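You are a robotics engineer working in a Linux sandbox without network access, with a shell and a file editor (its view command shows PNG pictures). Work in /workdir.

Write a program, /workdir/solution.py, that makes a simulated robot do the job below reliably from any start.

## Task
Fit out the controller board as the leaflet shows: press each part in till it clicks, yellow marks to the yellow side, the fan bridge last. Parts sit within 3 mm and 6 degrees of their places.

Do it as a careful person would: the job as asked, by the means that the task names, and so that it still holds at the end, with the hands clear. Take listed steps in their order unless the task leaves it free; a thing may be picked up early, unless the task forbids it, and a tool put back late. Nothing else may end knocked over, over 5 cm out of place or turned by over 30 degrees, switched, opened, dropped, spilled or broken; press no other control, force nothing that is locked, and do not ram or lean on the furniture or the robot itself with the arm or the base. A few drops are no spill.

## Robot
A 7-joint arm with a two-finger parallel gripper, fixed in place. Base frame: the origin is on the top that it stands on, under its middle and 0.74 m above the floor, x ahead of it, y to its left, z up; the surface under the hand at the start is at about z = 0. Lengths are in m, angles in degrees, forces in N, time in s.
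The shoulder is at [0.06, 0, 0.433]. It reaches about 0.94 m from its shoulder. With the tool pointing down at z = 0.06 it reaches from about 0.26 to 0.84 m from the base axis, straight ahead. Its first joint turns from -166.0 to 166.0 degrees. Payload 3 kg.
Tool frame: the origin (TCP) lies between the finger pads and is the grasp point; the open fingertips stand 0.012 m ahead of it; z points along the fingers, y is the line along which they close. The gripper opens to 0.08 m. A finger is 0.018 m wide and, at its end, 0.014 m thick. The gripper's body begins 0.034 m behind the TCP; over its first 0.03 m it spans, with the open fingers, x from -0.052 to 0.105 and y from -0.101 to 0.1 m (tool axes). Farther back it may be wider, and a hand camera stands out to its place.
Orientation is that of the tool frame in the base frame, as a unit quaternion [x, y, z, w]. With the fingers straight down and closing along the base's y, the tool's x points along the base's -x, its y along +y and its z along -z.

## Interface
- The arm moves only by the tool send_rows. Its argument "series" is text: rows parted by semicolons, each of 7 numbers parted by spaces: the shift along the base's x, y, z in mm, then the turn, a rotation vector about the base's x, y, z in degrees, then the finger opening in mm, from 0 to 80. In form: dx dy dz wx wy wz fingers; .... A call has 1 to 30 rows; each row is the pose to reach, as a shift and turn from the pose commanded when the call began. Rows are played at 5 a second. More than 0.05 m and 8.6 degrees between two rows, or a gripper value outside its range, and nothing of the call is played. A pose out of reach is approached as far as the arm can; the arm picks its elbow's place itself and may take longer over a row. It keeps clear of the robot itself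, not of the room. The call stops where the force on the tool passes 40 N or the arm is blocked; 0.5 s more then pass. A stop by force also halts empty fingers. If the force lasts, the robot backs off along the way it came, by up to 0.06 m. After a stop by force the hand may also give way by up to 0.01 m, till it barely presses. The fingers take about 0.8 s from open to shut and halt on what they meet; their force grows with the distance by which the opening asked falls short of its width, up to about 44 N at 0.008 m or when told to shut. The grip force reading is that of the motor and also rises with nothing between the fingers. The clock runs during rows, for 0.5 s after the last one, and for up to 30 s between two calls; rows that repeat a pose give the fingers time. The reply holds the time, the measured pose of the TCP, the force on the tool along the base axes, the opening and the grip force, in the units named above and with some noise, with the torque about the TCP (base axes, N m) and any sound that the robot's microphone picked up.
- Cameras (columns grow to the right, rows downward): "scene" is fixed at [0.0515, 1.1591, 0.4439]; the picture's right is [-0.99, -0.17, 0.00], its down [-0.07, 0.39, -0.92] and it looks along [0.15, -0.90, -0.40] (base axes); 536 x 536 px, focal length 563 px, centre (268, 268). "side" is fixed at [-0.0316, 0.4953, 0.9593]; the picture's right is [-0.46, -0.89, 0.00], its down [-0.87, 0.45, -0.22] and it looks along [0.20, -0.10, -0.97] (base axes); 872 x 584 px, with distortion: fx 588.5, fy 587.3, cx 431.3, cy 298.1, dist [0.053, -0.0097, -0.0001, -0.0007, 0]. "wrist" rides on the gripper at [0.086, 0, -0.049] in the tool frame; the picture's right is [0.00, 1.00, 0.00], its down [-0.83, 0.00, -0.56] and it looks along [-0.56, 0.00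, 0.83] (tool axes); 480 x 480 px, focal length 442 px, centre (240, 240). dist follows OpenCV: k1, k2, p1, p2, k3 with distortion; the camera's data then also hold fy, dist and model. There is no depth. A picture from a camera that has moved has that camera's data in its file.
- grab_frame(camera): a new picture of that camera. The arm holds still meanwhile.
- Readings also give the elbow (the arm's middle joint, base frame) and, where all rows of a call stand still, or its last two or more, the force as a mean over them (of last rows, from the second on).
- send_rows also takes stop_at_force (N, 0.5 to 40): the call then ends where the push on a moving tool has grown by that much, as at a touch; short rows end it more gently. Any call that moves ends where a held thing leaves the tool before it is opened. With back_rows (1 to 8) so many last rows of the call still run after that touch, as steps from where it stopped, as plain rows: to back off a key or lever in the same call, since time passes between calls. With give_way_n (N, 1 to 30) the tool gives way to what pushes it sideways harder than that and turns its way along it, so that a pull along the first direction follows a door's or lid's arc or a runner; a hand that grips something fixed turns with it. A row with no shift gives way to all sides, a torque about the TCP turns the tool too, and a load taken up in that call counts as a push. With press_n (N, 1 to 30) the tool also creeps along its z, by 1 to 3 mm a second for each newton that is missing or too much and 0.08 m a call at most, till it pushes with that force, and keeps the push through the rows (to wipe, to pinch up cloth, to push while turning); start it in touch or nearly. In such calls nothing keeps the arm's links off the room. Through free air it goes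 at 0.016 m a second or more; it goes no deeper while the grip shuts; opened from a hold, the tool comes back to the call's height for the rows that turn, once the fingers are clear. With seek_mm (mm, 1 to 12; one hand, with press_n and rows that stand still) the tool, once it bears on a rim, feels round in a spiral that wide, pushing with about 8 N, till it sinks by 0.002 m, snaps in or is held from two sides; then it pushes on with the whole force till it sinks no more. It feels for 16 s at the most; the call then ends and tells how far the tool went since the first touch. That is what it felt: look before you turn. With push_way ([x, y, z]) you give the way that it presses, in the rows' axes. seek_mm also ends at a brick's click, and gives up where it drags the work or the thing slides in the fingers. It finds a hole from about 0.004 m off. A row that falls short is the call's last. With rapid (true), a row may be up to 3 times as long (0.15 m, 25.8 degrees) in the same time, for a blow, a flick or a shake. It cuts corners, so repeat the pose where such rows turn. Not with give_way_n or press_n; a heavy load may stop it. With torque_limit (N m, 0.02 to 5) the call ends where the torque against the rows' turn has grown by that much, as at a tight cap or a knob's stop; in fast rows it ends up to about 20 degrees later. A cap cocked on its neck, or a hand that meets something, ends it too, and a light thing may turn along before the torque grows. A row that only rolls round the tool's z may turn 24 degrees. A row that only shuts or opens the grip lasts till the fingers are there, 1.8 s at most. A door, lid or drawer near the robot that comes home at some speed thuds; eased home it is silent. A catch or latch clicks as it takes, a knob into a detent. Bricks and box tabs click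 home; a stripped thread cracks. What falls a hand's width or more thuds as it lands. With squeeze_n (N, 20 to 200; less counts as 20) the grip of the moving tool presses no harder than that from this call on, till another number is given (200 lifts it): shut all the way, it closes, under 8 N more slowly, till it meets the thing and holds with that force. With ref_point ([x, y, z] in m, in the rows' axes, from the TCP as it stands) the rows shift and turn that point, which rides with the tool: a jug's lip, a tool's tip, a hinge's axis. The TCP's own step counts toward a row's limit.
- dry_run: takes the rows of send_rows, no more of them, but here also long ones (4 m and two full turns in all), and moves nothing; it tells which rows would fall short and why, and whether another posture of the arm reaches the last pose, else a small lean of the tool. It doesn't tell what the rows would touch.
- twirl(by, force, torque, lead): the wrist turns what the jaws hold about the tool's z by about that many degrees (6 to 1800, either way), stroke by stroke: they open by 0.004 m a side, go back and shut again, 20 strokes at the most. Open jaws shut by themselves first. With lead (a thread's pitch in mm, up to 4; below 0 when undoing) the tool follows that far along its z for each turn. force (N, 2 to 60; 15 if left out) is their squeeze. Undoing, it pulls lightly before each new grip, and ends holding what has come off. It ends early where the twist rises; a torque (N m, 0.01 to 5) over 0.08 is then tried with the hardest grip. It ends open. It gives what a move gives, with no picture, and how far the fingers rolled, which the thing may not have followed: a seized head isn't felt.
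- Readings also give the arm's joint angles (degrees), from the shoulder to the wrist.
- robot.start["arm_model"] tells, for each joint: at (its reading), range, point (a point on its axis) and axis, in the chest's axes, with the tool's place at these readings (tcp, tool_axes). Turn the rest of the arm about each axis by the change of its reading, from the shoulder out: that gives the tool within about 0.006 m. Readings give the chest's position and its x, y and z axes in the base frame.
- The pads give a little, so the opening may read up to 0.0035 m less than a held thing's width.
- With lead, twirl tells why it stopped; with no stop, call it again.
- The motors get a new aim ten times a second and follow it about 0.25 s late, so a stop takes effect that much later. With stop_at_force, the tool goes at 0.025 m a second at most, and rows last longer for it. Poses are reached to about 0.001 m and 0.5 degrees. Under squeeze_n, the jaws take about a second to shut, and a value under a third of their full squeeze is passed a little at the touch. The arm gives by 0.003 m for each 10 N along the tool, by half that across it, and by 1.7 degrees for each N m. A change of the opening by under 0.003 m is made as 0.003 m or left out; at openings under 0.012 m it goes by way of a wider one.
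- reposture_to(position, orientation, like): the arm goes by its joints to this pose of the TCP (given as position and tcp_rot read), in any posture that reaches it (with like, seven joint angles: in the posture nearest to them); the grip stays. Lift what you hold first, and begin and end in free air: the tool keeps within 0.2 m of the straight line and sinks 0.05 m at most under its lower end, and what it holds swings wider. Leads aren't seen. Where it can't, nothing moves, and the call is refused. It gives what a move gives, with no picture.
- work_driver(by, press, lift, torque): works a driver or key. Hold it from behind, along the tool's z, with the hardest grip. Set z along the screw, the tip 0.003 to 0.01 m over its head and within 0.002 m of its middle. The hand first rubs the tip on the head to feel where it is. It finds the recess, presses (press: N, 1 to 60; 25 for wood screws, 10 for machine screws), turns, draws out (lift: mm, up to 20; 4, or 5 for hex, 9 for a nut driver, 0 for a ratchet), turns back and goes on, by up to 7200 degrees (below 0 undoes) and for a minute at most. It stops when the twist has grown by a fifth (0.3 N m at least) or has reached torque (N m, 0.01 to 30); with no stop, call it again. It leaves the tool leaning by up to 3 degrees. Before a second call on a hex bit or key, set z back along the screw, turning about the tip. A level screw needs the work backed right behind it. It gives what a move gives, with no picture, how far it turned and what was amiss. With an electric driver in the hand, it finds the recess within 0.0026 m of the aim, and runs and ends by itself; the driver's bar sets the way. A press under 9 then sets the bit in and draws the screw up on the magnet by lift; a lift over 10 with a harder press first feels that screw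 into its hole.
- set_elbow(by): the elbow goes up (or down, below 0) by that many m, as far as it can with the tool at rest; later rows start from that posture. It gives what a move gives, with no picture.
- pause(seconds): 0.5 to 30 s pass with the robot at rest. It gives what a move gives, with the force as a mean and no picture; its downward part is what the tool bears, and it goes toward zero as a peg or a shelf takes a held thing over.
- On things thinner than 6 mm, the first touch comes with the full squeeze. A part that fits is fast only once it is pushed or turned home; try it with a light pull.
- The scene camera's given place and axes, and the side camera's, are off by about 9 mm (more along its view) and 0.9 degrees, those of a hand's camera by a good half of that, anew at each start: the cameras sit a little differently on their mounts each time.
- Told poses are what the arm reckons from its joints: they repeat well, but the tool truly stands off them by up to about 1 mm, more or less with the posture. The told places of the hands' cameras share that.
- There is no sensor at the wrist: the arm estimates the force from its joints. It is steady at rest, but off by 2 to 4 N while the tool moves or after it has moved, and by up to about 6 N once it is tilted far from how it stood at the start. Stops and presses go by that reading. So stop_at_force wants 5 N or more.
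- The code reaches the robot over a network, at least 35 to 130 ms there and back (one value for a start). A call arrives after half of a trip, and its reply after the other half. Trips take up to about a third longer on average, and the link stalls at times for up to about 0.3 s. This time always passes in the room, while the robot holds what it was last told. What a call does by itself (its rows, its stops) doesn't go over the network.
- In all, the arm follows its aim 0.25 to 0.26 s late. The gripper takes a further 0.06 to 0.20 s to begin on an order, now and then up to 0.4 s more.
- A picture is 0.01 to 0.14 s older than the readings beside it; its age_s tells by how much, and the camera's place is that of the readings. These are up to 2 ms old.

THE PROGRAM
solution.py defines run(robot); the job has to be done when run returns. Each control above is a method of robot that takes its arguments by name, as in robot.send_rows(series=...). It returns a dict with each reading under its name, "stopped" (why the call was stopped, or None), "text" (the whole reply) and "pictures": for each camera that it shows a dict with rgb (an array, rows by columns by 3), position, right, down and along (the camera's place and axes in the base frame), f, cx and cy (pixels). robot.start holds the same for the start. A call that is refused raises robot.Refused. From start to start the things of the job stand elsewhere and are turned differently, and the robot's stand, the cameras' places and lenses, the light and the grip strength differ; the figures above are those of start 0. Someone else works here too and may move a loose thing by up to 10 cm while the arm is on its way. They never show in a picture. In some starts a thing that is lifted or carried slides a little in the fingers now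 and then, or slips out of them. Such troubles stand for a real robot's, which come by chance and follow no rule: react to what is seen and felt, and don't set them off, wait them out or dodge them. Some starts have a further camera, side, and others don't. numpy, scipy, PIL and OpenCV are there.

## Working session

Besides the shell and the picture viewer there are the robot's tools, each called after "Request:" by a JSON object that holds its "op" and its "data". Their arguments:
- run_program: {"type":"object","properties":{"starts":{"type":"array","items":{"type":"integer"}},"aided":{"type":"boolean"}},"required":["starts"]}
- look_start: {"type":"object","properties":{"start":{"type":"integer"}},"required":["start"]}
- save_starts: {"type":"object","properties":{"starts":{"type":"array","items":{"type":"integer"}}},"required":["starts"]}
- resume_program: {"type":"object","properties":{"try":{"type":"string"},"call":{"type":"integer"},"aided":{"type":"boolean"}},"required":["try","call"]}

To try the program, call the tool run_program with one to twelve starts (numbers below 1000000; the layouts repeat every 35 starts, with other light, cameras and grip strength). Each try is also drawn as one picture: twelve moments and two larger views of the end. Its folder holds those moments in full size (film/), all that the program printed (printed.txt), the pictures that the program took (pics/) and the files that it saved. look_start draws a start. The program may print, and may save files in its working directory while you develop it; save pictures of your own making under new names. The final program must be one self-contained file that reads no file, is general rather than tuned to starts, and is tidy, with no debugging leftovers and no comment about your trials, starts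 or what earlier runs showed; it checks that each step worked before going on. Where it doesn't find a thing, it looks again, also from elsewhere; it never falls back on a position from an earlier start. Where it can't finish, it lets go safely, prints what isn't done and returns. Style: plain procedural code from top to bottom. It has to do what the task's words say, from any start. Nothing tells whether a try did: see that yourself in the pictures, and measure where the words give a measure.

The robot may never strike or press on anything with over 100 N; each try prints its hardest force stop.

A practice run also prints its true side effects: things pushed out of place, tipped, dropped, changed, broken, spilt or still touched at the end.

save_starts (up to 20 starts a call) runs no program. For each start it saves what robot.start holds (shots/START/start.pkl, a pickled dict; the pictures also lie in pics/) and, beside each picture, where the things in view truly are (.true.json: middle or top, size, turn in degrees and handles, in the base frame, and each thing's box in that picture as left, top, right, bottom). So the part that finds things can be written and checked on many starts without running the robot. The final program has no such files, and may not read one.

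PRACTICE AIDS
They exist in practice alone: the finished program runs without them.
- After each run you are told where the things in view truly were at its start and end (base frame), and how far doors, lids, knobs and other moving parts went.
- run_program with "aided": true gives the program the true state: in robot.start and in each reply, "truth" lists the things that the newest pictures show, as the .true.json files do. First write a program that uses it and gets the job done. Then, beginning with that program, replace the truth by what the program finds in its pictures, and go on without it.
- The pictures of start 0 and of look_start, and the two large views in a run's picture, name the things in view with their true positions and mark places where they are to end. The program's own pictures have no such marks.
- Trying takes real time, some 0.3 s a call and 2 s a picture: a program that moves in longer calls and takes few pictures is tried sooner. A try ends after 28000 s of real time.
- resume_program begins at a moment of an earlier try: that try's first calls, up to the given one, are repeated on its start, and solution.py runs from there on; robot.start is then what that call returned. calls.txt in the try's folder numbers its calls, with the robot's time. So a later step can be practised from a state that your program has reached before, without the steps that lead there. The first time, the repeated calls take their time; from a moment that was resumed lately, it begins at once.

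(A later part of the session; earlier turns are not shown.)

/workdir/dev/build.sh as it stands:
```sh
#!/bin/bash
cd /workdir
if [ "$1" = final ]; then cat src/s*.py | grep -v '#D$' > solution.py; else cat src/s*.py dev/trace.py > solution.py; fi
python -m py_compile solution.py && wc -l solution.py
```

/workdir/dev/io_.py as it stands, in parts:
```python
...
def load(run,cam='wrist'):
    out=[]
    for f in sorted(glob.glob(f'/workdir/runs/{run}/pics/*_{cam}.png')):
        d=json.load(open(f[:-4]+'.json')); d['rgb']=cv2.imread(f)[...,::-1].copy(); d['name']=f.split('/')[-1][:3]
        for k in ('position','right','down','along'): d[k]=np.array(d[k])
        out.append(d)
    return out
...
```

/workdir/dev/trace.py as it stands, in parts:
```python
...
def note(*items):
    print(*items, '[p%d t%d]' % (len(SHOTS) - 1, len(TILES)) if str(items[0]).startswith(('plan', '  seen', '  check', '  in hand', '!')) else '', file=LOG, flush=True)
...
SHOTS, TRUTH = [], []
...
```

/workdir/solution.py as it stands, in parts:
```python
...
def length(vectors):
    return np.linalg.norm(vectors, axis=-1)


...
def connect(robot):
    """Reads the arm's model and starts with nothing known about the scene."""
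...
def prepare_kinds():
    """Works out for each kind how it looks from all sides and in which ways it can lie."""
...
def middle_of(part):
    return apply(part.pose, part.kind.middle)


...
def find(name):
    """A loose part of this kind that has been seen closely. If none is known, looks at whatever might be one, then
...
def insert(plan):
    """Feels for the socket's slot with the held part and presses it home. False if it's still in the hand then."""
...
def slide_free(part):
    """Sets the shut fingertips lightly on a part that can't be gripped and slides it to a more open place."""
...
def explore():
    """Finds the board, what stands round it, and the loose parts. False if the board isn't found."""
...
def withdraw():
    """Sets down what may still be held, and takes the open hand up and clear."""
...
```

```bash
cd /workdir; cat src/s1*.py src/s2*.py
```

```text
"""Fit out the controller board: find the loose parts, stand them up, press them in, fan bridge last.

Lengths are in mm and angles in degrees. Poses are 4 x 4 matrices, often in stacks. The board frame has its origin on
the table under the middle of the controller, x along its lettering and z up. A part's frame has its origin in the
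middle of the face that meets the socket, with the pins along -z and the yellow mark towards -y.
"""
import cv2
import numpy as np
from scipy.spatial.transform import Rotation

cv2.setNumThreads(1)


class Record:
    """A set of named values."""

    def __init__(self, **values):
        vars(self).update(values)


# ------------------------------------------------------------------------------------------------------------- geometry

def turn(vector):
    """Rotation matrices of rotation vectors."""
    flat = np.radians(np.reshape(vector, (-1, 3)))
    return Rotation.from_rotvec(flat).as_matrix().reshape(np.shape(vector) + (3,))


def turn_vector(matrix):
    return Rotation.from_matrix(matrix[..., :3, :3]).as_rotvec(degrees=True)


def pose(rotation=np.eye(3), position=(0, 0, 0)):
    position = np.asarray(position, float)
    out = np.zeros(np.broadcast_shapes(rotation.shape[:-2], position.shape[:-1]) + (4, 4))
    out[..., :3, :3], out[..., :3, 3], out[..., 3, 3] = rotation, position, 1
    return out


def shift(x=0, y=0, z=0):
    return pose(position=np.stack(np.broadcast_arrays(x, y, z), -1))


def spin(x=0, y=0, z=0):
    return pose(turn(np.stack(np.broadcast_arrays(x, y, z), -1)))


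def nudge(step):
    """The pose of a shift followed by a rotation vector."""
    return pose(turn(step[..., 3:6]), step[..., :3])


def invert(frame):
    back = np.swapaxes(frame[..., :3, :3], -1, -2)
    return pose(back, -(back @ frame[..., :3, 3:])[..., 0])


def apply(frame, points):
    origin = frame[..., None, :3, 3] if np.ndim(points) > 1 else frame[..., :3, 3]
    return np.asarray(points, float) @ np.swapaxes(frame[..., :3, :3], -1, -2) + origin


def length(vectors):
    return np.linalg.norm(vectors, axis=-1)


def angle_between(first, second):
    trace = (first[..., :3, :3] * second[..., :3, :3]).sum((-1, -2))
    return np.degrees(np.arccos(np.clip((trace - 1) / 2, -1, 1)))


def tilt_of(frames):
    """The angle of the frames' z axes from straight up."""
    return np.degrees(np.arccos(np.clip(frames[..., 2, 2], -1, 1)))


def grid(*axes):
    """All combinations of the given values, one flat array for each argument."""
    return [values.ravel() for values in np.meshgrid(*axes, indexing='ij')]


def sphere_points(count):
    height = 1 - (2 * np.arange(count) + 1) / count
    around = np.arange(count) * np.pi * (3 - 5 ** 0.5)
    return np.c_[np.sqrt(1 - height ** 2) * np.cos(around), np.sqrt(1 - height ** 2) * np.sin(around), height]


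def frame_along(direction):
    """Rotations whose z axes are the given unit vectors."""
    across = np.cross(direction, [0.36, 0.48, 0.8])
    across /= length(across)[..., None]
    return np.stack([across, np.cross(direction, across), direction], -1)


CORNERS = np.stack(grid((-1, 1), (-1, 1), (-1, 1)), 1)


def solids(limits, frame=np.eye(4)):
    """Boxes given as (x from, x to, y from, y to, z from, z to) in a frame, as their poses and half sizes."""
    limits = np.reshape(limits, (-1, 3, 2)).astype(float)
    return frame @ pose(position=limits.mean(2)), (limits[..., 1] - limits[..., 0]) / 2


def joined(*groups):
    return tuple(np.concatenate(items) for items in zip(*groups))


def box_corners(group):
    return apply(group[0], CORNERS * group[1][:, None])


def separation(first, first_half, second, second_half):
    """The widest gap between pairs of boxes along their separating axes; below zero where they overlap."""
    axes = np.swapaxes(first[:, :3, :3], 1, 2)
    cosine, offset = axes @ second[:, :3, :3], (axes @ (second - first)[:, :3, 3:])[..., 0]
    size, a, b = abs(cosine), [1, 2, 0], [2, 0, 1]
    own = abs(offset) - first_half - (size * second_half[:, None]).sum(2)
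    other = abs((offset[..., None] * cosine).sum(1)) - (first_half[..., None] * size).sum(1) - second_half
    crossed = (abs(offset[:, b, None] * cosine[:, a] - offset[:, a, None] * cosine[:, b])
               - first_half[:, a, None] * size[:, b] - first_half[:, b, None] * size[:, a]
               - second_half[:, None, a] * size[:, :, b] - second_half[:, None, b] * size[:, :, a])
    sine = np.sqrt(np.maximum(1 - cosine ** 2, 1e-9))
    crossed = np.where(sine > 0.03, crossed / sine, -1e9).max((1, 2))
    return np.maximum(np.maximum(own.max(1), other.max(1)), crossed)


def clearance(frames, body, obstacles, enough=10.0):
    """For each frame, the least gap between the body's boxes in that frame and the obstacles, up to enough."""
    gaps, back = np.full(len(frames), float(enough)), invert(obstacles[0])

    def distances(points, which):
        return length(np.maximum(abs(apply(back[which], points)) - obstacles[1][which, None], 0))

    for box, half in zip(*body):
        live, reach = np.nonzero(gaps > -1)[0], length(half) + enough
        for chunk in np.array_split(live, len(live) // 1000 + 1) if len(live) else []:
            placed = frames[chunk] @ box
            middle = placed[:, :3, 3].mean(0, keepdims=True)
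            extent = length(placed[:, :3, 3] - middle).max()
            around = np.nonzero(distances(middle, slice(None))[:, 0] < reach + extent)[0]
            near, index = np.nonzero(distances(placed[:, :3, 3], around) < reach)
            near = around[near]
            height = (abs(placed[index, 2, :3]) * half).sum(1) + (abs(back[near, :3, 2]) * obstacles[1][near]).sum(1)
            level = abs(placed[index, 2, 3] - obstacles[0][near, 2, 3]) < height + enough
            near, index = near[level], index[level]
            halves = np.broadcast_to(half, (len(index), 3))
            apart = separation(placed[index], halves, obstacles[0][near], obstacles[1][near])
            np.minimum.at(gaps, chunk[index], apart)
    return gaps


# ----------------------------------------------------------------------------------------- the board and parts as boxes

# Colours relative to the kit's beige: the pale and the full end of each in (log red/green, log blue/green), the
# scatter about that line, and the mean and scatter of log brightness. The parts' colours come first, up to 'paper'.
COLOURS = {
    'blue': (-0.17, 0.38, -0.78, 0.72, 0.1, -0.5, 0.6),
    'red': (0.25, 0.08, 1.2, 0, 0.06, -0.5, 0.6),
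    'green': (-0.3, -0.12, -0.75, -0.38, 0.05, -0.5, 0.5),
    'purple': (0.08, 0.3, 0.33, 0.8, 0.05, -0.5, 0.6),
    'orange': (0.3, -0.2, 0.6, -0.58, 0.06, -0.3, 0.5),
    'yellow': (0.05, -0.3, 0.13, -1.1, 0.06, -0.4, 0.55),
    'gold': (0.03, -0.15, 0.17, -0.7, 0.07, -0.5, 0.7),
    'navy': (-0.1, 0.27, -0.28, 0.58, 0.06, -0.9, 0.4),
    'white': (-0.05, 0.1, 0, 0, 0.05, 0, 0.45),
    'black': (-0.05, 0.1, 0, -0.02, 0.05, -1.1, 0.35),
    'slate': (-0.07, 0.13, -0.09, 0.16, 0.025, -0.65, 0.33),
    'metal': (-0.06, 0.12, -0.03, 0.08, 0.04, -0.1, 0.7),
    'paper': (-0.04, 0.08, -0.03, 0.06, 0.025, 0.15, 0.25),
    'kit': (-0.01, 0.01, 0, -0.01, 0.025, -0.1, 0.33),
    'table': (-0.08, 0.12, -0.09, 0.15, 0.025, -0.1, 0.22),
    'dark': (-0.06, 0.13, -0.03, 0.08, 0.035, -0.75, 0.45),
    'pcb': (-0.2, -0.02, -0.65, -0.24, 0.05, -0.5, 0.4),
    'label': (-0.05, 0.1, -0.03, 0.06, 0.04, 0, 0.7),
}
COLOUR_NAMES = list(COLOURS)
FLAT = [(90, 0), (90, 90), (90, 180), (90, 270)]


def box(colour, size_x, size_y, bottom, top, x=0.0, y=0.0, sharp=True):
    """A coloured box; one that isn't sharp stands in for a round shape, whose edges are not looked for."""
    limits = (x - size_x / 2, x + size_x / 2, y - size_y / 2, y + size_y / 2, bottom, top)
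    return Record(colour=colour, limits=limits, sharp=sharp)


def module(board, top, size_x, size_y, row, pins, pitch):
    """A small circuit board with a yellow edge and two rows of pins."""
    return ([box(board, size_x, size_y, 2.5, 4.1), box('yellow', size_x + 0.2, 2.6, 2.5, 4.3, y=1.2 - size_y / 2),
             box('yellow', pins * pitch + 0.5 * (pins > 8), 2.5, 0, 2.5, y=-row),
             box('black', pins * pitch + 0.5 * (pins > 8), 2.5, 0, 2.5, y=row)] + top
            + [box('gold', 0.6, 0.6, -6, 0, (i - (pins - 1) / 2) * pitch, y) for i in range(pins) for y in (-row, row)])


def new_kind(boxes, sign, body, pins, keyed=False, tipping=None, slim=False, flat=False, lying=FLAT):
    """A kind of part. Sign is the colour that it is found by; body and pins are its bulk. Tipping is the lean from
    which it still settles on its pins, if it can stand on them. A slim part can go into its socket with the hand
    leaning. A flat one is pressed in only when held by its broad faces, since it would fold over between the pads
    otherwise. Lying lists how it rests on its sides: by its tilt, and by its turn about its own z axis."""
    return Record(boxes=boxes, sign=sign, body=body, pins=pins, keyed=keyed, tipping=tipping, slim=slim, flat=flat,
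                  lying=lying)


def driver(colour):
    sink = [box(colour, 14, 11.2, 4.1, 6.8, y=0.3)]
    sink += [box(colour, 1.25, 11.2, 6.8, 16, (i - 2.5) * 2.55, 0.3) for i in range(6)]
    return new_kind(module('white', sink, 20.2, 15.3, 6.35, 8, 2.54), colour,
                    [(-7, 7, -5.2, 5.4, 4.1, 16), (-10.1, 10.1, -7.6, 7.6, 0, 4.1)], [(-9.2, 9.2, -6.7, 6.7, -6, 0)],
                    keyed=True, tipping=14, lying=[(94, 90), (103, 270), (105, 0), (105, 180)])


def fuse(colour):
    boxes = [box(colour, 18.8, 4.7, 0, 10.8), box(colour, 19, 5.4, 10.8, 12.7)]
    boxes += [box('metal', 5.2, 0.6, -6.6, 0, x) for x in (-4.65, 4.65)]
    return new_kind(boxes, colour, [(-9.5, 9.5, -2.5, 2.5, 0, 12.7)], [(-7.3, 7.3, -0.3, 0.3, -6.6, 0)],
                    slim=True, flat=True)


def relay():
    boxes = [box('slate', 22.8, 15.5, 0, 21.9)]
    boxes += [box('gold', 4.9, 0.6, -7.2, 0, x, y) for x in (-4.8, 4.8) for y in (-4.5, 4.5)]
    return new_kind(boxes, 'slate', [(-11.5, 11.5, -7.8, 7.8, 0, 22)], [(-7.3, 7.3, -4.8, 4.8, -7.2, 0)], tipping=4)


def radio():
    return new_kind(module('navy', [box('metal', 19.6, 15.5, 4.1, 9.8, y=1)], 24.8, 21.8, 9.5, 10, 2.2), 'yellow',
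                    [(-9.8, 9.8, -6.8, 8.8, 4.1, 9.8), (-12.4, 12.4, -10.9, 10.9, 0, 4.1)],
                    [(-10.2, 10.2, -9.8, 9.8, -6, 0)], keyed=True, tipping=20)


def plug():
    boxes = [box('green', 20.6, 13.1, 0, 13.9), box('green', 17.7, 5.7, -6.8, 0),
             box('yellow', 20, 2.7, 13.5, 14.2, y=-5.25)]
    for x in (-7.6, -2.5, 2.5, 7.6):
        boxes += [box('white', 3.2, 3.2, 13.8, 14, x, 0.8, False), box('black', 3.2, 0.1, 3.4, 6.6, x, -6.55, False)]
    return new_kind(boxes, 'green', [(-10.3, 10.3, -6.5, 6.5, 0, 14)], [(-8.9, 8.9, -2.9, 2.9, -6.8, 0)],
                    keyed=True, tipping=4)


def memory_stick():
    boxes = [box('purple', 16.3, 7.6, 0, 26.7), box('metal', 12, 4.5, -8, 0),
             box('yellow', 12, 2.7, 17.1, 27.1, y=-2.75)]
    return new_kind(boxes, 'purple', [(-8.4, 8.4, -4, 4, 0, 27)], [(-6, 6, -2.3, 2.3, -8, 0)],
                    keyed=True, tipping=0.5, slim=True)


def bridge():
    boxes = [box('black', 39.8, 39.8, 13, 23.5), box('orange', 41, 41, 9.2, 12.9, sharp=False)]
    for side in (-1, 1):
        boxes += [box('orange', 79, 17.9, 9.2, 13, side * 59.5), box('orange', 12, 12, 0, 9.2, side * 92, sharp=False),
                  box('orange', 5, 5, -8, 0, side * 92, sharp=False)]
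    body = [(-20, 20, -20, 20, 13, 23.5), (-99, 99, -9, 9, 9, 13), (-13, 13, -23, 23, 9, 13), (-19, 19, -19, 19, 9, 13),
            (-99, -85, -7, 7, 0, 9), (85, 99, -7, 7, 0, 9)]
    return new_kind(boxes, 'orange', body, [(-95, -89, -3, 3, -8, 0), (89, 95, -3, 3, -8, 0)], slim=True,
                    lying=[(50, 90), (50, 270), (106, 90), (106, 270)])


KINDS = {'blue driver': driver('blue'), 'red driver': driver('red'), 'red fuse': fuse('red'), 'blue fuse': fuse('blue'),
         'radio': radio(), 'relay': relay(), 'memory stick': memory_stick(), 'plug': plug(), 'fan bridge': bridge()}

# The leaflet's steps in their order: the part and the middle of its seat.
STEPS = [('blue driver', -60, 32, 34.6), ('blue driver', -20, 32, 34.6), ('blue driver', 20, 32, 34.6),
         ('red driver', 60, 32, 34.6), ('red fuse', -70, -8, 34.6), ('blue fuse', -28, -8, 34.6),
         ('radio', 68, -10, 34.6), ('relay', 18, -10, 34.6), ('memory stick', 52, -48, 34.6),
         ('plug', -68, -46, 34.6), ('plug', -24, -46, 34.6), ('fan bridge', 0, 32, 46)]

# Sockets: colour, size, size of a slot, the slots' offsets. The kit's holders are 5 mm larger and have the same slots.
SOCKETS = {'blue driver': ('dark', 25, 19.2, 20.6, 2.8, (-6.35, 6.35)),
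           'red driver': ('dark', 25, 19.2, 20.6, 2.8, (-6.35, 6.35)),
           'red fuse': ('red', 22, 9, 16.4, 2.8, (0,)), 'blue fuse': ('blue', 22, 9, 16.4, 2.8, (0,)),
           'radio': ('dark', 27, 25.6, 22.6, 2.8, (-9.5, 9.5)), 'relay': ('dark', 25, 18, 16.4, 2.8, (-4.5, 4.5)),
           'memory stick': ('white', 18.2, 10.4, 14, 6.2, (0,)), 'plug': ('green', 24, 13, 20, 7.6, (0,))}
HOLDERS = [('blue driver', -255, -55), ('blue driver', -205, -55), ('blue driver', -155, -55), ('red driver', -255, 5),
           ('red fuse', -205, 5), ('blue fuse', -155, 5), ('relay', 155, 5), ('radio', 210, 5), ('plug', 155, -55),
           ('plug', 210, -55), ('memory stick', 262, -25)]
KIT_TOP, HOLDER_TOP, PCB_TOP = 12, 21.8, 25.6


def board_boxes():
    """The kit and the empty controller, from the bottom up."""
    boxes = [box('kit', 600, 220, 0, KIT_TOP, y=10), box('label', 122, 15, KIT_TOP, KIT_TOP + 0.1, y=-87, sharp=False)]
    for x, y in zip(*grid((-1, 1), (-1, 1))):
        boxes += [box('orange', 23, 5, KIT_TOP, 20, x * 101.5, y * 72.5, sharp=False),
                  box('orange', 5, 20, KIT_TOP, 20, x * 110.5, y * 65, sharp=False)]
    boxes += [box('dark', 14, 14, KIT_TOP, HOLDER_TOP, x, 94, sharp=False) for x in (-277, -93)]
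    for name, x, y in HOLDERS:
        _, size_x, size_y, slot_x, slot_y, rows = SOCKETS[name]
        boxes.append(box('dark', size_x + 5, size_y + 5, KIT_TOP, HOLDER_TOP, x, y))
        boxes += [box('black', slot_x, slot_y - 0.2, HOLDER_TOP - 0.1, HOLDER_TOP + 0.02, x, y + row) for row in rows]
    boxes += [box('metal', 216, 140, KIT_TOP, PCB_TOP - 0.2, sharp=False), box('pcb', 204, 126, PCB_TOP - 0.2, PCB_TOP)]
    for name, x, y, top in STEPS[:-1]:
        colour, size_x, size_y, slot_x, slot_y, rows = SOCKETS[name]
        keyed = KINDS[name].keyed
        if 'driver' in name:
            boxes.append(box(KINDS[name].sign, size_x + 6, size_y + 6, PCB_TOP, PCB_TOP + 0.1, x, y, sharp=False))
        boxes.append(box(colour, size_x, size_y, PCB_TOP, top, x, y))
        boxes += [box('black', slot_x, slot_y, top - 0.1, top + 0.02, x, y + row)
                  for row in rows if row >= 0 or not keyed]
        if keyed:
            boxes.append(box('yellow', slot_x + 0.2, 2.5, PCB_TOP + 1, top + 0.1, x, y - size_y / 2 + 1.15))
    return boxes + [box('dark', 14, 14, PCB_TOP, 46, x, 32, sharp=False) for x in (-92, 92)]


def make_model(boxes, spacing):
    """Boxes as arrays, with points along their edges."""
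    limits = np.array([item.limits for item in boxes], float)
    low, high = limits[:, 0::2], limits[:, 1::2]
    owners, points, ways = [], [], []
    for index, axis, first, second in zip(*grid(np.arange(len(boxes)), (0, 1, 2), (0, 1), (0, 1))):
        size = np.roll(high[index] - low[index], -axis)
        if boxes[index].sharp and size[0] > 1.4 and (first or size[1] > 0.3) and (second or size[2] > 0.3):
            count = max(1, round(size[0] / spacing / (1 + size[0] / 150)))
            share = np.c_[(np.arange(count) + 0.5) / count, np.full(count, first), np.full(count, second)]
            points.append(low[index] + np.roll(share * size, axis, 1))
            owners += [index] * count
            ways += [axis] * count
    return Record(low=low, high=high, colours=np.array([COLOUR_NAMES.index(item.colour) for item in boxes]),
                  edges=np.vstack(points), owners=np.array(owners), ways=np.eye(3)[ways],
                  corners=box_corners(solids(limits)))


def cast(model, origins, rays):
    """How far along each ray the model is met, which box (-1 for none), and the axis of the face."""
    steep = (1 / np.where(abs(rays) < 1e-9, 1e-9, rays)).astype(np.float32).T[..., None]
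    origins = np.atleast_2d(origins).T[..., None]
    first = (model.low.T[:, None] - origins).astype(np.float32) * steep
    second = (model.high.T[:, None] - origins).astype(np.float32) * steep
    entries = np.minimum(first, second)
    entry = entries.max(0)
    entry[(entry > np.maximum(first, second).min(0)) | (entry <= 0)] = 1e9
    each, nearest = np.arange(len(entry)), entry.argmin(1)
    distance = entry[each, nearest]
    return distance, np.where(distance < 1e9, nearest, -1), entries[:, each, nearest].argmax(0)
```

```bash
cd /workdir; cat src/s3*.py
```

```text
# ---------------------------------------------------------------------------------------------------- arm and obstacles

world = Record()
CAMERA = pose(np.array([[0, 1, 0], [-0.8265, 0, -0.563], [-0.563, 0, 0.8265]]).T, (86, 0, -48.6))
HAND_BODY = solids([(-22, 22, -102, 102, -104, -34), (-32, 32, -102, 102, -104, -60), (-53, -20, -19, 19, -95, -46.3),
                    (70, 99.5, -18, 18, -70, -53), (20, 105, -18, 18, -110, -62), (-65, 65, -75, 75, -160, -104),
                    (-58, 58, -58, 58, -290, -160)])
STAND = solids([(-202, 145, -140, 220, 53, 102), (-100, 140, -65, 65, 100, 500), (-100, 115, -103, 103, 100, 500)])
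TABLE = solids([(-2000, 2000, -2000, 2000, -100, 0)])


def fingers(opening):
    half = opening / 2
    return solids([(-9, 9, half, half + 15, -7, 12), (-9, 9, -half - 15, -half, -7, 12),
                   (-11, 11, half + 5, half + 26, -34, -7), (-11, 11, -half - 26, -half - 5, -34, -7)])


def hand(opening):
    return joined(fingers(opening), HAND_BODY)


def part_solids(part, frame=None):
    return solids(part.kind.body + part.kind.pins, part.pose if frame is None else frame)


def obstacles(without=None):
    """Everything that the hand has to keep clear of, in the base frame."""
    parts = [part for part in world.parts if part is not without and (part.sure or part.merit > 20)]
    return joined(TABLE, STAND, *world.furniture, *map(part_solids, parts))


def tool_pose(heading, tilt):
    """The tool pointing down with its camera towards the heading, then tilted so that the camera rises."""
    return spin(z=heading) @ spin(180) @ spin(y=tilt)


def forward(joints):
    """Tool poses for rows of joint angles, with the joints' points and axes."""
    arm, frame, points, axes = world.arm, pose(position=np.zeros((len(joints), 3))), [], []
    for angles, point, axis in zip((joints - arm.at).T, arm.points, arm.axes):
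        points.append(apply(frame, point))
        axes.append(frame[:, :3, :3] @ axis)
        rotation = turn(angles[:, None] * axis)
        frame = frame @ pose(rotation, point - rotation @ point)
    return frame @ arm.tool, np.stack(points, 1), np.stack(axes, 1)


def first_postures(targets):
    """Rough joint angles for tool poses, with the elbow up."""
    bearing = np.degrees(np.arctan2(targets[:, 1, 3], targets[:, 0, 3] - world.arm.points[0, 0]))
    heading = np.degrees(np.arctan2(targets[:, 1, 0] + targets[:, 0, 1], targets[:, 0, 0] - targets[:, 1, 1]))
    joints = np.tile([0, 25, 0, 120, 0, 55, 0.0], (len(targets), 1))
    joints[:, 0], joints[:, 6] = bearing, (405 - heading + bearing) % 360 - 225
    return joints


def inverse(targets, near=None):
    """Joint angles for tool poses, with the elbow up as far as the joints allow, and whether each pose is reached."""
    joints = first_postures(targets) if near is None else near
    low, high = world.arm.range.T + [[3], [-3]]
    for step in range(36):
        frames, points, axes = forward(joints)
        error = np.c_[(targets - frames)[:, :3, 3] / 5, turn_vector(targets @ invert(frames))]
        error *= np.minimum(1, 25 / (length(error)[:, None] + 1e-9))
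        slopes = np.concatenate([np.radians(np.cross(axes, frames[:, None, :3, 3] - points)) / 5, axes], 2)
        free = slopes * np.where((joints <= low) | (joints >= high), 0.02, 1)[..., None]
        relax = -0.3 * joints * (np.arange(7) == 2) * (step < 27)
        wanted = error - (relax[..., None] * slopes).sum(1)
        change = free @ np.linalg.solve(np.swapaxes(free, 1, 2) @ slopes + 0.002 * np.eye(6), wanted[..., None])
        joints = np.clip(joints + relax + change[..., 0], low, high)
    return joints, length(error) < 0.1


def forearm_clearance(joints):
    _, points, _ = forward(joints)
    elbow, wrist = points[:, 3], points[:, 5]
    frames = pose(frame_along((elbow - wrist) / length(elbow - wrist)[:, None]), wrist)
    return clearance(frames, solids([(-65, 65, -65, 65, -65, 450)]), joined(TABLE, *world.furniture))


def reachable(targets):
    """Which tool poses the arm can take without its forearm meeting anything, and its joint angles there."""
    if not len(targets):
        return np.zeros(0, bool), np.zeros((0, 7))
    joints, reached = inverse(targets)
    return reached & (forearm_clearance(joints) > 5), joints


def tool_now():
    return pose(Rotation.from_quat(world.reply['tcp_rot']).as_matrix(), 1000 * np.array(world.reply['position']))


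def opening_now():
    return 1000 * world.reply['gripper_width']


def joints_now():
    return np.array(world.reply['joint angles'])


def rows_text(start, poses, opening):
    rows = np.c_[(poses - start)[:, :3, 3], turn_vector(poses @ invert(start)), np.full(len(poses), min(opening, 80))]
    return ';'.join(' '.join(f'{value:.3f}' for value in row) for row in rows)


def send(series, **options):
    """Plays rows and counts the clicks heard, less parts that pop out. False if the call was stopped or fell short."""
    world.reply = world.robot.send_rows(series=series, **options)
    world.clicks += world.reply['text'].count('snap') - world.reply['text'].count('pop')
    trace_reply() #D
    return not world.reply['stopped'] and 'out of reach' not in world.reply['text']


def follow(poses, opening=None, **options):
    """Takes the tool through the poses. False if a call was stopped or fell short."""
    start, world.opening = tool_now(), world.opening if opening is None else opening
    while len(poses):
        count = min(30, np.argmax(np.r_[angle_between(poses, start) > 170, True]))
        if not send(rows_text(start, poses[:count], world.opening), **options):
            return False
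        start, poses = poses[count - 1], poses[count:]
    return True


def straight(start, end, step=40.0):
    """Poses on the straight way to the end, at most a step apart."""
    offset, rotation = (end - start)[:3, 3], turn_vector(end @ invert(start))
    count = max(1, int(np.ceil(max(length(offset) / step, length(rotation) / 7.5))))
    share = np.arange(1, count + 1)[:, None] / count
    return pose(turn(share * rotation) @ start[:3, :3], start[:3, 3] + share * offset)


def move(target, step=40.0, opening=None, **options):
    return follow(straight(tool_now(), target, step), opening, **options)


def set_fingers(opening, **options):
    """Moves the fingers with the tool at rest and returns the opening that they come to."""
    follow(np.array([tool_now()] * 2), opening, **options)
    return opening_now()


def between(postures, step):
    """Postures on the straight ways through the given ones, with no joint turning more than a step at a time."""
    return np.concatenate([np.linspace(first, last, 2 + int((abs(last - first) / step).max()))[1:]
                           for first, last in zip(postures, postures[1:])])


def route(end, body):
    """The postures of a clear way to a pose: direct if possible, else raised, nearer to the board's middle, or with the
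    hand set upright. None if there is no such way."""
    start, ends = tool_now(), np.array([joints_now(), inverse(end[None])[0][0]])
    blocks, best = obstacles(world.held), (-3, None)
    for rise, inward, upright in ((0, 0, 0), (30, 0, 0), (60, 0, 0), (80, 0.4, 0), (130, 0.3, 0), (150, 0.7, 0),
                                  (100, 0, 1), (160, 0.3, 1), (220, 0, 1), (220, 1, 0), (220, 1, 1)):
        stops = np.array([start, end])
        stops[:, :3, :3] = turn(upright * np.degrees(np.cross(stops[:, :3, 2], [0, 0, -1]))) @ stops[:, :3, :3]
        stops[:, :3, 3] += inward * (world.board - stops)[:, :3, 3] * [1, 1, 0] + [0, 0, rise]
        stops[:, 2, 3] = np.minimum(stops[:, 2, 3], max(start[2, 3], end[2, 3], 300))
        raised = inverse(stops, ends)[0]
        for used in ([1], [0], [0, 1]) if rise else [[]]:
            postures = np.vstack([ends[0], raised[used], ends[1]])
            joints = between(postures, 2)
            tools = forward(joints)[0]
            dip = min(start[2, 3], end[2, 3], 120) - tools[:, 2, 3].min()
            gap = min(clearance(tools, body, blocks).min(), forearm_clearance(joints).min(), 14 - dip)
            if gap > best[0] + 1:
                best = gap, postures
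            if gap > 8:
                return postures
    return best[1]


def take_posture(joints, tool):
    """Goes to a tool pose by the joints or, where that is refused, by rows along the same way."""
    try:
        world.reply = world.robot.reposture_to(position=list(tool[:3, 3] / 1000), like=list(joints),
                                               orientation=list(Rotation.from_matrix(tool[:3, :3]).as_quat()))
    except world.robot.Refused:
        note('  refused', str(__import__('sys').exc_info()[1])[:150], joints_now().round(), joints.round(), tool_now()[:3, 3].round(), tool[:3, 3].round()) #D
        way = [tool_now(), *forward(between([joints_now(), joints], 4))[0][:-1], tool, tool]
        return follow(np.concatenate([straight(first, last) for first, last in zip(way, way[1:])]))
    trace_reply() #D
    if abs(joints_now() - joints)[:4].max() > 20: note('! posture', joints.round(), joints_now().round()) #D
    return not world.reply['stopped']


def travel(target, opening=None):
    """Goes through free air to the target. It goes by the joints, so that the elbow stays where it's planned."""
    body = hand(opening_now() if opening is None else opening)
    if world.held:
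        body = joined(body, part_solids(world.held, world.held.in_hand))
    postures = route(target, body)
    if postures is None: note('! no route') #D
    if postures is None and tool_now()[2, 3] < 200 and move(shift(z=40) @ tool_now(), stop_at_force=15):
        postures = route(target, body)
    if postures is None:
        return False
    if opening is not None and abs(opening - opening_now()) > 1:
        set_fingers(opening)
    stops = between(postures, np.array([70] * 6 + [200]))
    return all(take_posture(joints, tool) for joints, tool in zip(stops, [*forward(stops)[0][:-1], target]))


def connect(robot):
    """Reads the arm's model and starts with nothing known about the scene."""
    model, chest = robot.start['arm_model'], 1000 * np.array(robot.start['chest position'])
    axes = np.array(model['axis'])
    world.arm = Record(at=np.array(model['at']), range=np.array(model['range']), axes=axes / length(axes)[:, None],
                       points=1000 * np.array(model['point']) + chest,
                       tool=pose(Rotation.from_matrix(np.array(model['tool_axes']).T).as_matrix(),
                                 1000 * np.array(model['tcp']) + chest))
    world.arm.range[0] = np.clip(world.arm.range[0], -120, 120)  # farther round, the elbow meets the camera's pole
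    world.robot, world.reply, world.opening, world.clicks = robot, robot.start, 80, 0
    world.board, world.camera_error, world.furniture = tool_now(), np.eye(4), []
    world.parts, world.held, world.failures, world.laid = [], None, [], 0
```

```bash
cd /workdir; cat > dev/exp_slide.py <<'EOF'


def truth_now(tag, part):
    near = [t for t in TRUTH if 'centre' in t and length(1000 * np.array(t['centre'])[:2] - middle_of(part)[:2]) < 70 and t['size'][0] < 0.05]
    note('   ', tag, [(t['name'][:14], (1000 * np.array(t['centre'])).round().tolist(), t['yaw'], t['tilt']) for t in near], 'mine', middle_of(part).round())
def _run(robot):
    connect(robot); prepare_kinds()
    explore()
    for name in ('blue fuse', 'plug', 'red driver'):
        part = find(name)
        if not part:
            note('! none', name); continue
        note('plan slide', name); truth_now('before', part)
        slide_free(part)
        part = find(name)
        if part:
            truth_now('after', part)
    withdraw()
EOF
cat src/s*.py dev/trace.py dev/exp_slide.py > solution.py; python -m py_compile solution.py; python - <<'EOF'
import pickle,glob
f=sorted(glob.glob('/workdir/runs/*038*/**/state010.pkl',recursive=True))[:1]
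print(f)
for x in f:
    import sys; sys.path.insert(0,'/workdir')
    try:
        import solution
        class U(pickle.Unpickler):
            def find_class(s,m,n):
                return solution.Record if n=='Record' else super().find_class(m,n)
        print(U(open(x,'rb')).load()['truth'][:3])
    except Exception as e: print(e)
EOF
ls runs | tail -5
```

```text
['/workdir/runs/038_start241/state010.pkl']
[{'name': 'blue stepper driver', 'centre': [0.714, 0.411, 0.019], 'size': [0.02, 0.015, 0.022], 'yaw': -33.0, 'tilt': 103, 'foot_top_z': [0.009, 0.029]}, {'name': 'blue stepper driver', 'centre': [0.432, 0.328, 0.008], 'size': [0.02, 0.015, 0.022], 'yaw': 137.0, 'tilt': 94, 'foot_top_z': [-0.001, 0.016]}, {'name': 'blue stepper driver', 'centre': [0.625, 0.516, 0.008], 'size': [0.02, 0.015, 0.022], 'yaw': 119.0, 'tilt': 94, 'foot_top_z': [-0.001, 0.016]}]
038_start81
038_start86
038_start92
038_start96
038_start99
```

Request:
{"op": "run_program", "data": {"starts": [77,3,14,22], "aided": true}}

```text
start 77: the program ran to its end; ended at 173 s after 92 calls; force stops 0; side effects: none; picture: runs/039_start77/film.png
truly, at the start (base frame, m): blue stepper driver middle [0.405, -0.463, 0.019], turned -139.0 degrees; blue stepper driver middle [0.359, -0.433, 0.019], turned -96.0 degrees; blue stepper driver middle [0.286, -0.286, 0.008], turned 120.0 degrees; red stepper driver middle [0.399, -0.562, 0.019], turned -107.0 degrees; red blade fuse middle [0.34, -0.544, 0.025], turned 135.0 degrees; blue blade fuse middle [0.171, -0.504, 0.015], turned 138.0 degrees; grey relay middle [0.085, -0.29, 0.03], turned 135.0 degrees; silver radio module middle [-0.027, -0.284, 0.02], turned -26.0 degrees; green terminal plug middle [-0.031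, -0.222, 0.019], turned 158.0 degrees; green terminal plug middle [0.044, -0.325, 0.019], turned -94.0 degrees; purple memory stick middle [0.03, -0.193, 0.031], turned 135.0 degrees; orange fan bridge middle [0.263, -0.593, 0.03], turned 135.0 degrees; controller board middle [0.198, -0.396, 0.029], turned 135.0 degrees; controller kit board middle [0.191, -0.403, 0.011], turned 135.0 degrees
truly, at the end (base frame, m): blue stepper driver middle [0.405, -0.463, 0.019], turned -139.0 degrees; blue stepper driver middle [0.359, -0.433, 0.019], turned -96.0 degrees; blue stepper driver middle [0.286, -0.286, 0.008], turned 120.0 degrees; red stepper driver middle [0.417, -0.567, 0.023], turned -107.0 degrees; red blade fuse middle [0.34, -0.544, 0.025], turned 135.0 degrees; blue blade fuse middle [0.161, -0.499, 0.015], turned 138.0 degrees; grey relay middle [0.085, -0.29, 0.03], turned 135.0 degrees; silver radio module middle [-0.027, -0.284, 0.02], turned -26.0 degrees; green terminal plug middle [-0.031, -0.222, 0.019], turned 158.0 degrees; green terminal plug middle [0.037, -0.319, 0.019], turned -93.0 degrees; purple memory stick middle [0.03, -0.193, 0.031], turned 135.0 degrees; orange fan bridge middle [0.263, -0.593, 0.03], turned 135.0 degrees; blue cloth middle [0.496, -0.727, 0.023], its own corners [[0.567, -0.69, 0.001], [0.482, -0.615, 0.007], [0.466, -0.806, 0.001], [0.55, -0.76, 0.018]], 21% lying open; controller board middle [0.198, -0.396, 0.029], turned 135.0 degrees; controller kit board middle [0.191, -0.403, 0.011], turned 135.0 degrees; leaflet middle [0.001, -0.589, 0.133], turned 146.0 degrees

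start 3: the program ran to its end; ended at 159 s after 85 calls; force stops 1, the hardest at 40 N; side effects: none; picture: runs/039_start3/film.png
truly, at the start (base frame, m): blue stepper driver middle [0.559, 0.371, 0.014], turned 21.0 degrees; blue stepper driver middle [0.532, 0.362, 0.01], turned -164.0 degrees; blue stepper driver middle [0.716, 0.388, 0.014], turned -135.0 degrees; red stepper driver middle [0.431, 0.257, 0.01], turned -162.0 degrees; red blade fuse middle [0.608, 0.243, 0.015], turned -57.0 degrees; blue blade fuse middle [0.644, 0.262, 0.015], turned -97.0 degrees; grey relay middle [0.382, 0.025, 0.03], turned 36.0 degrees; silver radio module middle [0.319, -0.057, 0.02], turned -73.0 degrees; green terminal plug middle [0.403, -0.001, 0.019], turned 77.0 degrees; green terminal plug middle [0.315, 0.053, 0.026], turned -135.0 degrees; purple memory stick middle [0.299, -0.005, 0.031], turned -135.0 degrees; orange fan bridge middle [0.699, 0.227, 0.03], turned -135.0 degrees; controller board middle [0.502, 0.163, 0.029], turned -135.0 degrees; controller kit board middle [0.509, 0.155, 0.011], turned -135.0 degrees; leaflet middle [0.735, -0.027, 0.133], turned -128.0 degrees
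truly, at the end (base frame, m): blue stepper driver middle [0.559, 0.371, 0.014], turned 21.0 degrees; blue stepper driver middle [0.532, 0.362, 0.01], turned -164.0 degrees; blue stepper driver middle [0.716, 0.388, 0.014], turned -135.0 degrees; red stepper driver middle [0.432, 0.255, 0.01], turned -161.0 degrees; red blade fuse middle [0.608, 0.243, 0.015], turned -57.0 degrees; blue blade fuse middle [0.648, 0.263, 0.015], turned -97.0 degrees; grey relay middle [0.382, 0.025, 0.03], turned 36.0 degrees; silver radio module middle [0.319, -0.057, 0.02], turned -73.0 degrees; green terminal plug middle [0.403, -0.001, 0.019], turned 77.0 degrees; green terminal plug middle [0.315, 0.053, 0.026], turned -135.0 degrees; purple memory stick middle [0.299, -0.005, 0.031], turned -135.0 degrees; orange fan bridge middle [0.699, 0.227, 0.03], turned -135.0 degrees; controller board middle [0.502, 0.163, 0.029], turned -135.0 degrees; controller kit board middle [0.509, 0.155, 0.011], turned -135.0 degrees; leaflet middle [0.735, -0.027, 0.133], turned -128.0 degrees

start 14: the program ran to its end; ended at 244 s after 138 calls; force stops 1, the hardest at 40 N; side effects: none; picture: runs/039_start14/film.png
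truly, at the start (base frame, m): blue stepper driver middle [0.143, 0.597, 0.019], turned 81.0 degrees; blue stepper driver middle [0.264, 0.782, 0.008], turned 81.0 degrees; blue stepper driver middle [0.146, 0.733, 0.019], turned 124.0 degrees; red stepper driver middle [0.135, 0.51, 0.011], turned -90.0 degrees; red blade fuse middle [0.357, 0.453, 0.015], turned -150.0 degrees; blue blade fuse middle [0.283, 0.612, 0.015], turned 100.0 degrees; grey relay middle [0.283, 0.211, 0.02], turned -36.0 degrees; silver radio module middle [0.248, 0.158, 0.008], turned 178.0 degrees; green terminal plug middle [0.298, 0.283, 0.019], turned -136.0 degrees; green terminal plug middle [0.351, 0.313, 0.019], turned 25.0 degrees; purple memory stick middle [0.215, 0.208, 0.031], turned -90.0 degrees; orange fan bridge middle [0.334, 0.655, 0.03], turned -90.0 degrees; controller board middle [0.24, 0.47, 0.029], turned -90.0 degrees; controller kit board middle [0.25, 0.47, 0.011], turned -90.0 degrees; leaflet middle [0.521, 0.517, 0.133], turned -92.0 degrees
truly, at the end (base frame, m): blue stepper driver middle [0.143, 0.597, 0.019], turned 82.0 degrees; blue stepper driver middle [0.264, 0.782, 0.008], turned 81.0 degrees; blue stepper driver middle [0.146, 0.733, 0.019], turned 124.0 degrees; red stepper driver middle [0.103, 0.511, 0.011], turned -90.0 degrees; red blade fuse middle [0.357, 0.453, 0.015], turned -150.0 degrees; blue blade fuse middle [0.281, 0.619, 0.015], turned 100.0 degrees; grey relay middle [0.283, 0.211, 0.02], turned -36.0 degrees; silver radio module middle [0.248, 0.158, 0.008], turned 178.0 degrees; green terminal plug middle [0.298, 0.283, 0.019], turned -136.0 degrees; green terminal plug middle [0.346, 0.315, 0.019], turned 25.0 degrees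; purple memory stick middle [0.215, 0.208, 0.031], turned -90.0 degrees; orange fan bridge middle [0.334, 0.655, 0.03], turned -90.0 degrees; controller board middle [0.24, 0.47, 0.029], turned -90.0 degrees; controller kit board middle [0.25, 0.47, 0.011], turned -90.0 degrees; leaflet middle [0.521, 0.517, 0.133], turned -92.0 degrees

start 22: the program ran to its end; ended at 167 s after 86 calls; force stops 1, the hardest at 40 N; side effects: none; picture: runs/039_start22/film.png
truly, at the start (base frame, m): blue stepper driver middle [0.557, 0.37, 0.011], turned -135.0 degrees; blue stepper driver middle [0.433, 0.232, 0.019], turned 73.0 degrees; blue stepper driver middle [0.727, 0.409, 0.008], turned -143.0 degrees; red stepper driver middle [0.604, 0.377, 0.019], turned -43.0 degrees; red blade fuse middle [0.585, 0.11, 0.015], turned -7.0 degrees; blue blade fuse middle [0.606, 0.061, 0.003], turned -164.0 degrees; grey relay middle [0.394, 0.007, 0.02], turned -19.0 degrees; silver radio module middle [0.331, 0.02, 0.022], turned -25.0 degrees; green terminal plug middle [0.448, -0.03, 0.019], turned 102.0 degrees; green terminal plug middle [0.349, -0.041, 0.019], turned 115.0 degrees; purple memory stick middle [0.299, -0.005, 0.031], turned -135.0 degrees; orange fan bridge middle [0.699, 0.227, 0.03], turned -135.0 degrees; controller board middle [0.502, 0.163, 0.029], turned -135.0 degrees; controller kit board middle [0.509, 0.155, 0.011], turned -135.0 degrees
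truly, at the end (base frame, m): blue stepper driver middle [0.557, 0.37, 0.011], turned -135.0 degrees; blue stepper driver middle [0.433, 0.232, 0.019], turned 73.0 degrees; blue stepper driver middle [0.727, 0.409, 0.008], turned -143.0 degrees; red stepper driver middle [0.602, 0.38, 0.019], turned -36.0 degrees; red blade fuse middle [0.585, 0.11, 0.015], turned -7.0 degrees; blue blade fuse middle [0.619, 0.075, 0.003], turned -164.0 degrees; grey relay middle [0.394, 0.007, 0.02], turned -19.0 degrees; silver radio module middle [0.331, 0.02, 0.022], turned -25.0 degrees; green terminal plug middle [0.45, -0.027, 0.019], turned 102.0 degrees; green terminal plug middle [0.349, -0.041, 0.019], turned 115.0 degrees; purple memory stick middle [0.299, -0.005, 0.031], turned -135.0 degrees; orange fan bridge middle [0.699, 0.227, 0.03], turned -135.0 degrees; blue cloth middle [0.833, 0.46, 0.023], its own corners [[0.796, 0.531, 0.001], [0.721, 0.446, 0.007], [0.912, 0.43, 0.001], [0.866, 0.515, 0.018]], 21% lying open; controller board middle [0.502, 0.163, 0.029], turned -135.0 degrees; controller kit board middle [0.509, 0.155, 0.011], turned -135.0 degrees
```

```bash
cd /workdir; for s in 77 3 14 22; do echo == $s; grep -v rough runs/039_start$s/log.txt | cut -c1-220; done
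```

```text
== 77
  holder q 0.35 
  seen blue fuse (-57.4 98.4 14.3) tilt 90 merit 322.0 0.43  [p11 t0]
plan slide blue fuse [p11 t2]
    before [('blue blade fus', [171.0, -504.0, 15.0], 138.0, 90)] mine [ 170. -503.   15.] 
! slide blue fuse (-57.4 98.4 14.3) tilt 90 (-38.1 103.6 14.3) tilt 90 [p11 t2]
   > in row 20: the force on the tool changed by as much as was asked  [ 1. -1.  1.] 
    lower 29.0 z 29.30 True 
  seen blue fuse (-46.4 102.7 14.3) tilt 90 merit 324.0 0.4  [p13 t2]
    after [('blue blade fus', [161.0, -499.0, 15.0], 138.0, 90)] mine [ 160. -499.   15.] 
  seen plug (157.3 57.3 18.3) tilt 90 merit 453.0 0.3  [p15 t4]
plan slide plug [p15 t6]
    before [('grey relay', [85.0, -290.0, 30.0], 135.0, 0), ('green terminal', [44.0, -325.0, 19.0], -94.0, 90)] mine [  42. -324.   19.] 
! slide plug (157.3 57.3 18.3) tilt 90 (177.3 57.3 18.3) tilt 90 [p15 t6]
   > in row 19: the force on the tool changed by as much as was asked  [ 1. -0.  1.] 
    lower 29.0 z 37.30 True 
  seen plug (165.5 57.6 18.3) tilt 90 merit 449.0 0.3  [p17 t6]
    after [('grey relay', [85.0, -290.0, 30.0], 135.0, 0), ('green terminal', [37.0, -319.0, 19.0], -93.0, 90)] mine [  36. -319.   19.] 
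  seen red driver (-263.9 -26.2 20.4) tilt 103 merit 346.0 0.43  [p19 t8]
plan slide red driver [p19 t10]
    before [('red stepper dr', [399.0, -562.0, 19.0], -107.0, 103), ('red blade fuse', [340.0, -544.0, 25.0], 135.0, 0)] mine [ 398. -562.   20.] 
! slide red driver (-263.9 -26.2 20.4) tilt 103 (-302.8 -48.8 20.4) tilt 103 [p19 t10]
   > in row 20: the force on the tool changed by as much as was asked  [1. 1. 2.] 
    lower 29.0 z 39.80 True 
  seen red driver (-275.2 -32.7 18.1) tilt 8 merit 273.0 0.31  [p21 t10]
  seen red driver (-275.9 -33.1 17.7) tilt 0 merit 279.0 0.31  [p22 t12]
    after [('red stepper dr', [417.0, -567.0, 23.0], -107.0, 0)] mine [ 416. -567.   23.] 
cpu 51 
== 3
  holder q 0.18 
  seen blue fuse (-171.9 33.0 14.1) tilt 90 merit 303.0 0.46  [p11 t0]
plan slide blue fuse [p11 t2]
    before [('red blade fuse', [608.0, 243.0, 15.0], -57.0, 90), ('blue blade fus', [644.0, 262.0, 15.0], -97.0, 90)] mine [644. 261.  15.] 
! slide blue fuse (-171.9 33.0 14.1) tilt 90 (-189.2 43.0 14.1) tilt 90 [p11 t2]
   > in row 18: the force on the tool changed by as much as was asked  [-1.  1.  0.] 
    lower 29.0 z 29.50 True 
  seen blue fuse (-176.1 34.7 14.1) tilt 90 merit 315.0 0.44  [p13 t2]
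    after [('red blade fuse', [608.0, 243.0, 15.0], -57.0, 90), ('blue blade fus', [648.0, 263.0, 15.0], -97.0, 90)] mine [648. 263.  15.] 
  seen plug (188.3 42.4 18.2) tilt 90 merit 510.0 0.34  [p15 t4]
  seen relay (181.7 11.8 18.9) tilt 0 merit 80.0 0.27  [p15 t6]
plan slide plug [p15 t8]
    before [('grey relay', [382.0, 25.0, 30.0], 36.0, 0), ('green terminal', [403.0, -1.0, 19.0], 77.0, 90)] mine [403.  -1.  19.] 
! slide plug (188.3 42.4 18.2) tilt 90 (165.6 65.0 18.2) tilt 90 [p15 t8]
   > in row 19: the force on the tool changed by as much as was asked  [-2.  2.  1.] 
    lower 29.0 z 37.10 True 
   > in row 5: the force on the tool passed its limit at 40 N (the readings are from af  [-2.  2. -1.] 
  seen plug (187.5 42.9 18.2) tilt 90 merit 468.0 0.28  [p17 t8]
    after [('grey relay', [382.0, 25.0, 30.0], 36.0, 0), ('green terminal', [403.0, -1.0, 19.0], 77.0, 90)] mine [403.  -1.  19.] 
  seen red driver (-12.1 -119.3 10.5) tilt 105 merit 285.0 0.27  [p19 t10]
plan slide red driver [p19 t12]
    before [('red stepper dr', [431.0, 257.0, 10.0], -162.0, 105)] mine [431. 257.  10.] 
! slide red driver (-12.1 -119.3 10.5) tilt 105 (-17.3 -138.6 10.5) tilt 105 [p19 t12]
   > in row 19: the force on the tool changed by as much as was asked  [-1.  1. -0.] 
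    lower 29.0 z 33.60 True 
  seen red driver (-11.4 -117.4 10.5) tilt 105 merit 229.0 0.28  [p21 t12]
    after [('red stepper dr', [432.0, 255.0, 10.0], -161.0, 105)] mine [432. 256.  10.] 
cpu 51 
== 14
  holder q 0.11 
  seen blue fuse (-140.8 39.8 14.2) tilt 90 merit 290.0 0.29  [p11 t0]
plan slide blue fuse [p11 t2]
    before [('blue blade fus', [283.0, 612.0, 15.0], 100.0, 90)] mine [283. 611.  15.] 
! slide blue fuse (-140.8 39.8 14.2) tilt 90 (-160.1 34.6 14.2) tilt 90 [p11 t2]
   > in row 19: the force on the tool changed by as much as was asked  [ 1. -2.  1.] 
    lower 29.0 z 29.30 True 
  seen blue fuse (-148.2 38.9 14.2) tilt 90 merit 275.0 0.22  [p13 t2]
    after [('blue blade fus', [281.0, 619.0, 15.0], 100.0, 90)] mine [282. 618.  15.] 
  seen plug (154.0 109.4 18.1) tilt 90 merit 443.0 0.23  [p15 t4]
plan slide plug [p15 t6]
    before [('green terminal', [298.0, 283.0, 19.0], -136.0, 90), ('green terminal', [351.0, 313.0, 19.0], 25.0, 90)] mine [351. 312.  19.] 
! slide plug (154.0 109.4 18.1) tilt 90 (144.0 92.1 18.1) tilt 90 [p15 t6]
   > in row 19: the force on the tool changed by as much as was asked  [-1. -2.  1.] 
    lower 29.0 z 37.10 True 
   > in row 7: the force on the tool passed its limit at 40 N (the readings are from af  [ 1. -2.  0.] 
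  seen plug (152.2 104.3 18.1) tilt 90 merit 475.0 0.23  [p17 t6]
    after [('green terminal', [298.0, 283.0, 19.0], -136.0, 90), ('green terminal', [346.0, 315.0, 19.0], 25.0, 90)] mine [346. 314.  19.] 
  seen fan bridge (-185.1 93.9 21.6) tilt 0 merit 3252.0 0.26  [p19 t8]
  seen relay (253.4 47.4 19.3) tilt 90 merit 637.0 0.27  [p21 t10]
  seen relay (306.7 5.4 7.2) tilt 90 merit 81.0 0.04 UNSURE [p21 t12]
  seen plug (189.0 60.0 18.0) tilt 90 merit 522.0 0.31  [p23 t14]
  seen blue driver (-310.8 29.3 7.7) tilt 94 merit 314.0 0.33  [p25 t16]
  seen red fuse (19.3 118.4 14.1) tilt 90 merit 328.0 0.34  [p27 t18]
  seen blue driver (-128.2 -101.3 20.3) tilt 103 merit 279.0 0.29  [p29 t20]
  seen radio (311.9 8.2 5.4) tilt 0 merit 154.0 0.23  [p31 t22]
  seen blue driver (-260.6 -97.5 20.4) tilt 103 merit 238.0 0.27  [p33 t24]
  seen memory stick (261.9 -25.4 21.3) tilt 0 merit 189.0 0.21  [p35 t26]
  seen relay (310.0 -55.4 6.9) tilt 51 merit 275.0 0.03 UNSURE [p35 t28]
  seen red driver (-40.7 -104.9 15.6) tilt 180 merit 153.0 0.25  [p37 t30]
plan slide red driver [p37 t32]
    before [('red stepper dr', [135.0, 510.0, 11.0], -90.0, 180)] mine [135. 510.  11.] 
! slide red driver (-40.7 -104.9 15.6) tilt 180 (-40.7 -136.9 15.6) tilt 180 [p37 t32]
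   > in row 20: the force on the tool changed by as much as was asked  [-1. -2. -1.] 
    lower 29.0 z 34.20 True 
  seen red driver (-40.8 -136.4 15.6) tilt 180 merit 192.0 0.25  [p39 t32]
    after [('red stepper dr', [103.0, 511.0, 11.0], -90.0, 180)] mine [104. 510.  11.] 
cpu 68 
== 22
  holder q 0.18 
  seen blue fuse (-0.1 147.5 2.6) tilt 90 merit 316.0 0.38  [p11 t0]
plan slide blue fuse [p11 t2]
    before [('red blade fuse', [585.0, 110.0, 15.0], -7.0, 90), ('blue blade fus', [606.0, 61.0, 3.0], -164.0, 90)] mine [606.  62.   3.] 
! slide blue fuse (-0.1 147.5 2.6) tilt 90 (-20.1 147.5 2.6) tilt 90 [p11 t2]
   > in row 20: the force on the tool changed by as much as was asked  [-1. -1.  1.] 
    lower 29.0 z 17.30 True 
  seen blue fuse (-18.7 147.7 2.6) tilt 90 merit 322.0 0.37  [p13 t2]
    after [('red blade fuse', [585.0, 110.0, 15.0], -7.0, 90), ('blue blade fus', [619.0, 75.0, 3.0], -164.0, 90)] mine [619.  75.   3.] 
  seen plug (178.1 96.1 18.7) tilt 90 merit 505.0 0.37  [p15 t4]
plan slide plug [p15 t6]
    before [('grey relay', [394.0, 7.0, 20.0], -19.0, 90), ('green terminal', [448.0, -30.0, 19.0], 102.0, 90)] mine [448. -30.  19.] 
! slide plug (178.1 96.1 18.7) tilt 90 (158.1 96.2 18.7) tilt 90 [p15 t6]
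   > in row 19: the force on the tool changed by as much as was asked  [-0.  0. -2.] 
    lower 29.0 z 37.00 True 
   > in row 6: the force on the tool passed its limit at 40 N (the readings are from af  [ 1. -2. -2.] 
  seen plug (174.9 95.5 18.7) tilt 90 merit 460.0 0.29  [p17 t6]
    after [('grey relay', [394.0, 7.0, 20.0], -19.0, 90), ('green terminal', [450.0, -27.0, 19.0], 102.0, 90)] mine [450. -27.  19.] 
  seen red driver (-228.5 -79.9 20.6) tilt 103 merit 289.0 0.46  [p19 t8]
plan slide red driver [p19 t10]
    before [('blue stepper d', [557.0, 370.0, 11.0], -135.0, 180), ('red stepper dr', [604.0, 377.0, 19.0], -43.0, 103)] mine [604. 378.  20.] 
! slide red driver (-228.5 -79.9 20.6) tilt 103 (-256.2 -95.8 20.6) tilt 103 [p19 t10]
   > in row 20: the force on the tool changed by as much as was asked  [-2. -0.  2.] 
    lower 29.0 z 39.80 True 
  seen red driver (-228.7 -84.2 20.6) tilt 103 merit 287.0 0.38  [p21 t10]
    after [('blue stepper d', [557.0, 370.0, 11.0], -135.0, 180), ('red stepper dr', [602.0, 380.0, 19.0], -36.0, 103)] mine [602. 381.  20.] 
cpu 46 
```

```bash
cd /workdir; cp -r src src_v5; dev/build.sh
```

```text
1978 solution.py
```

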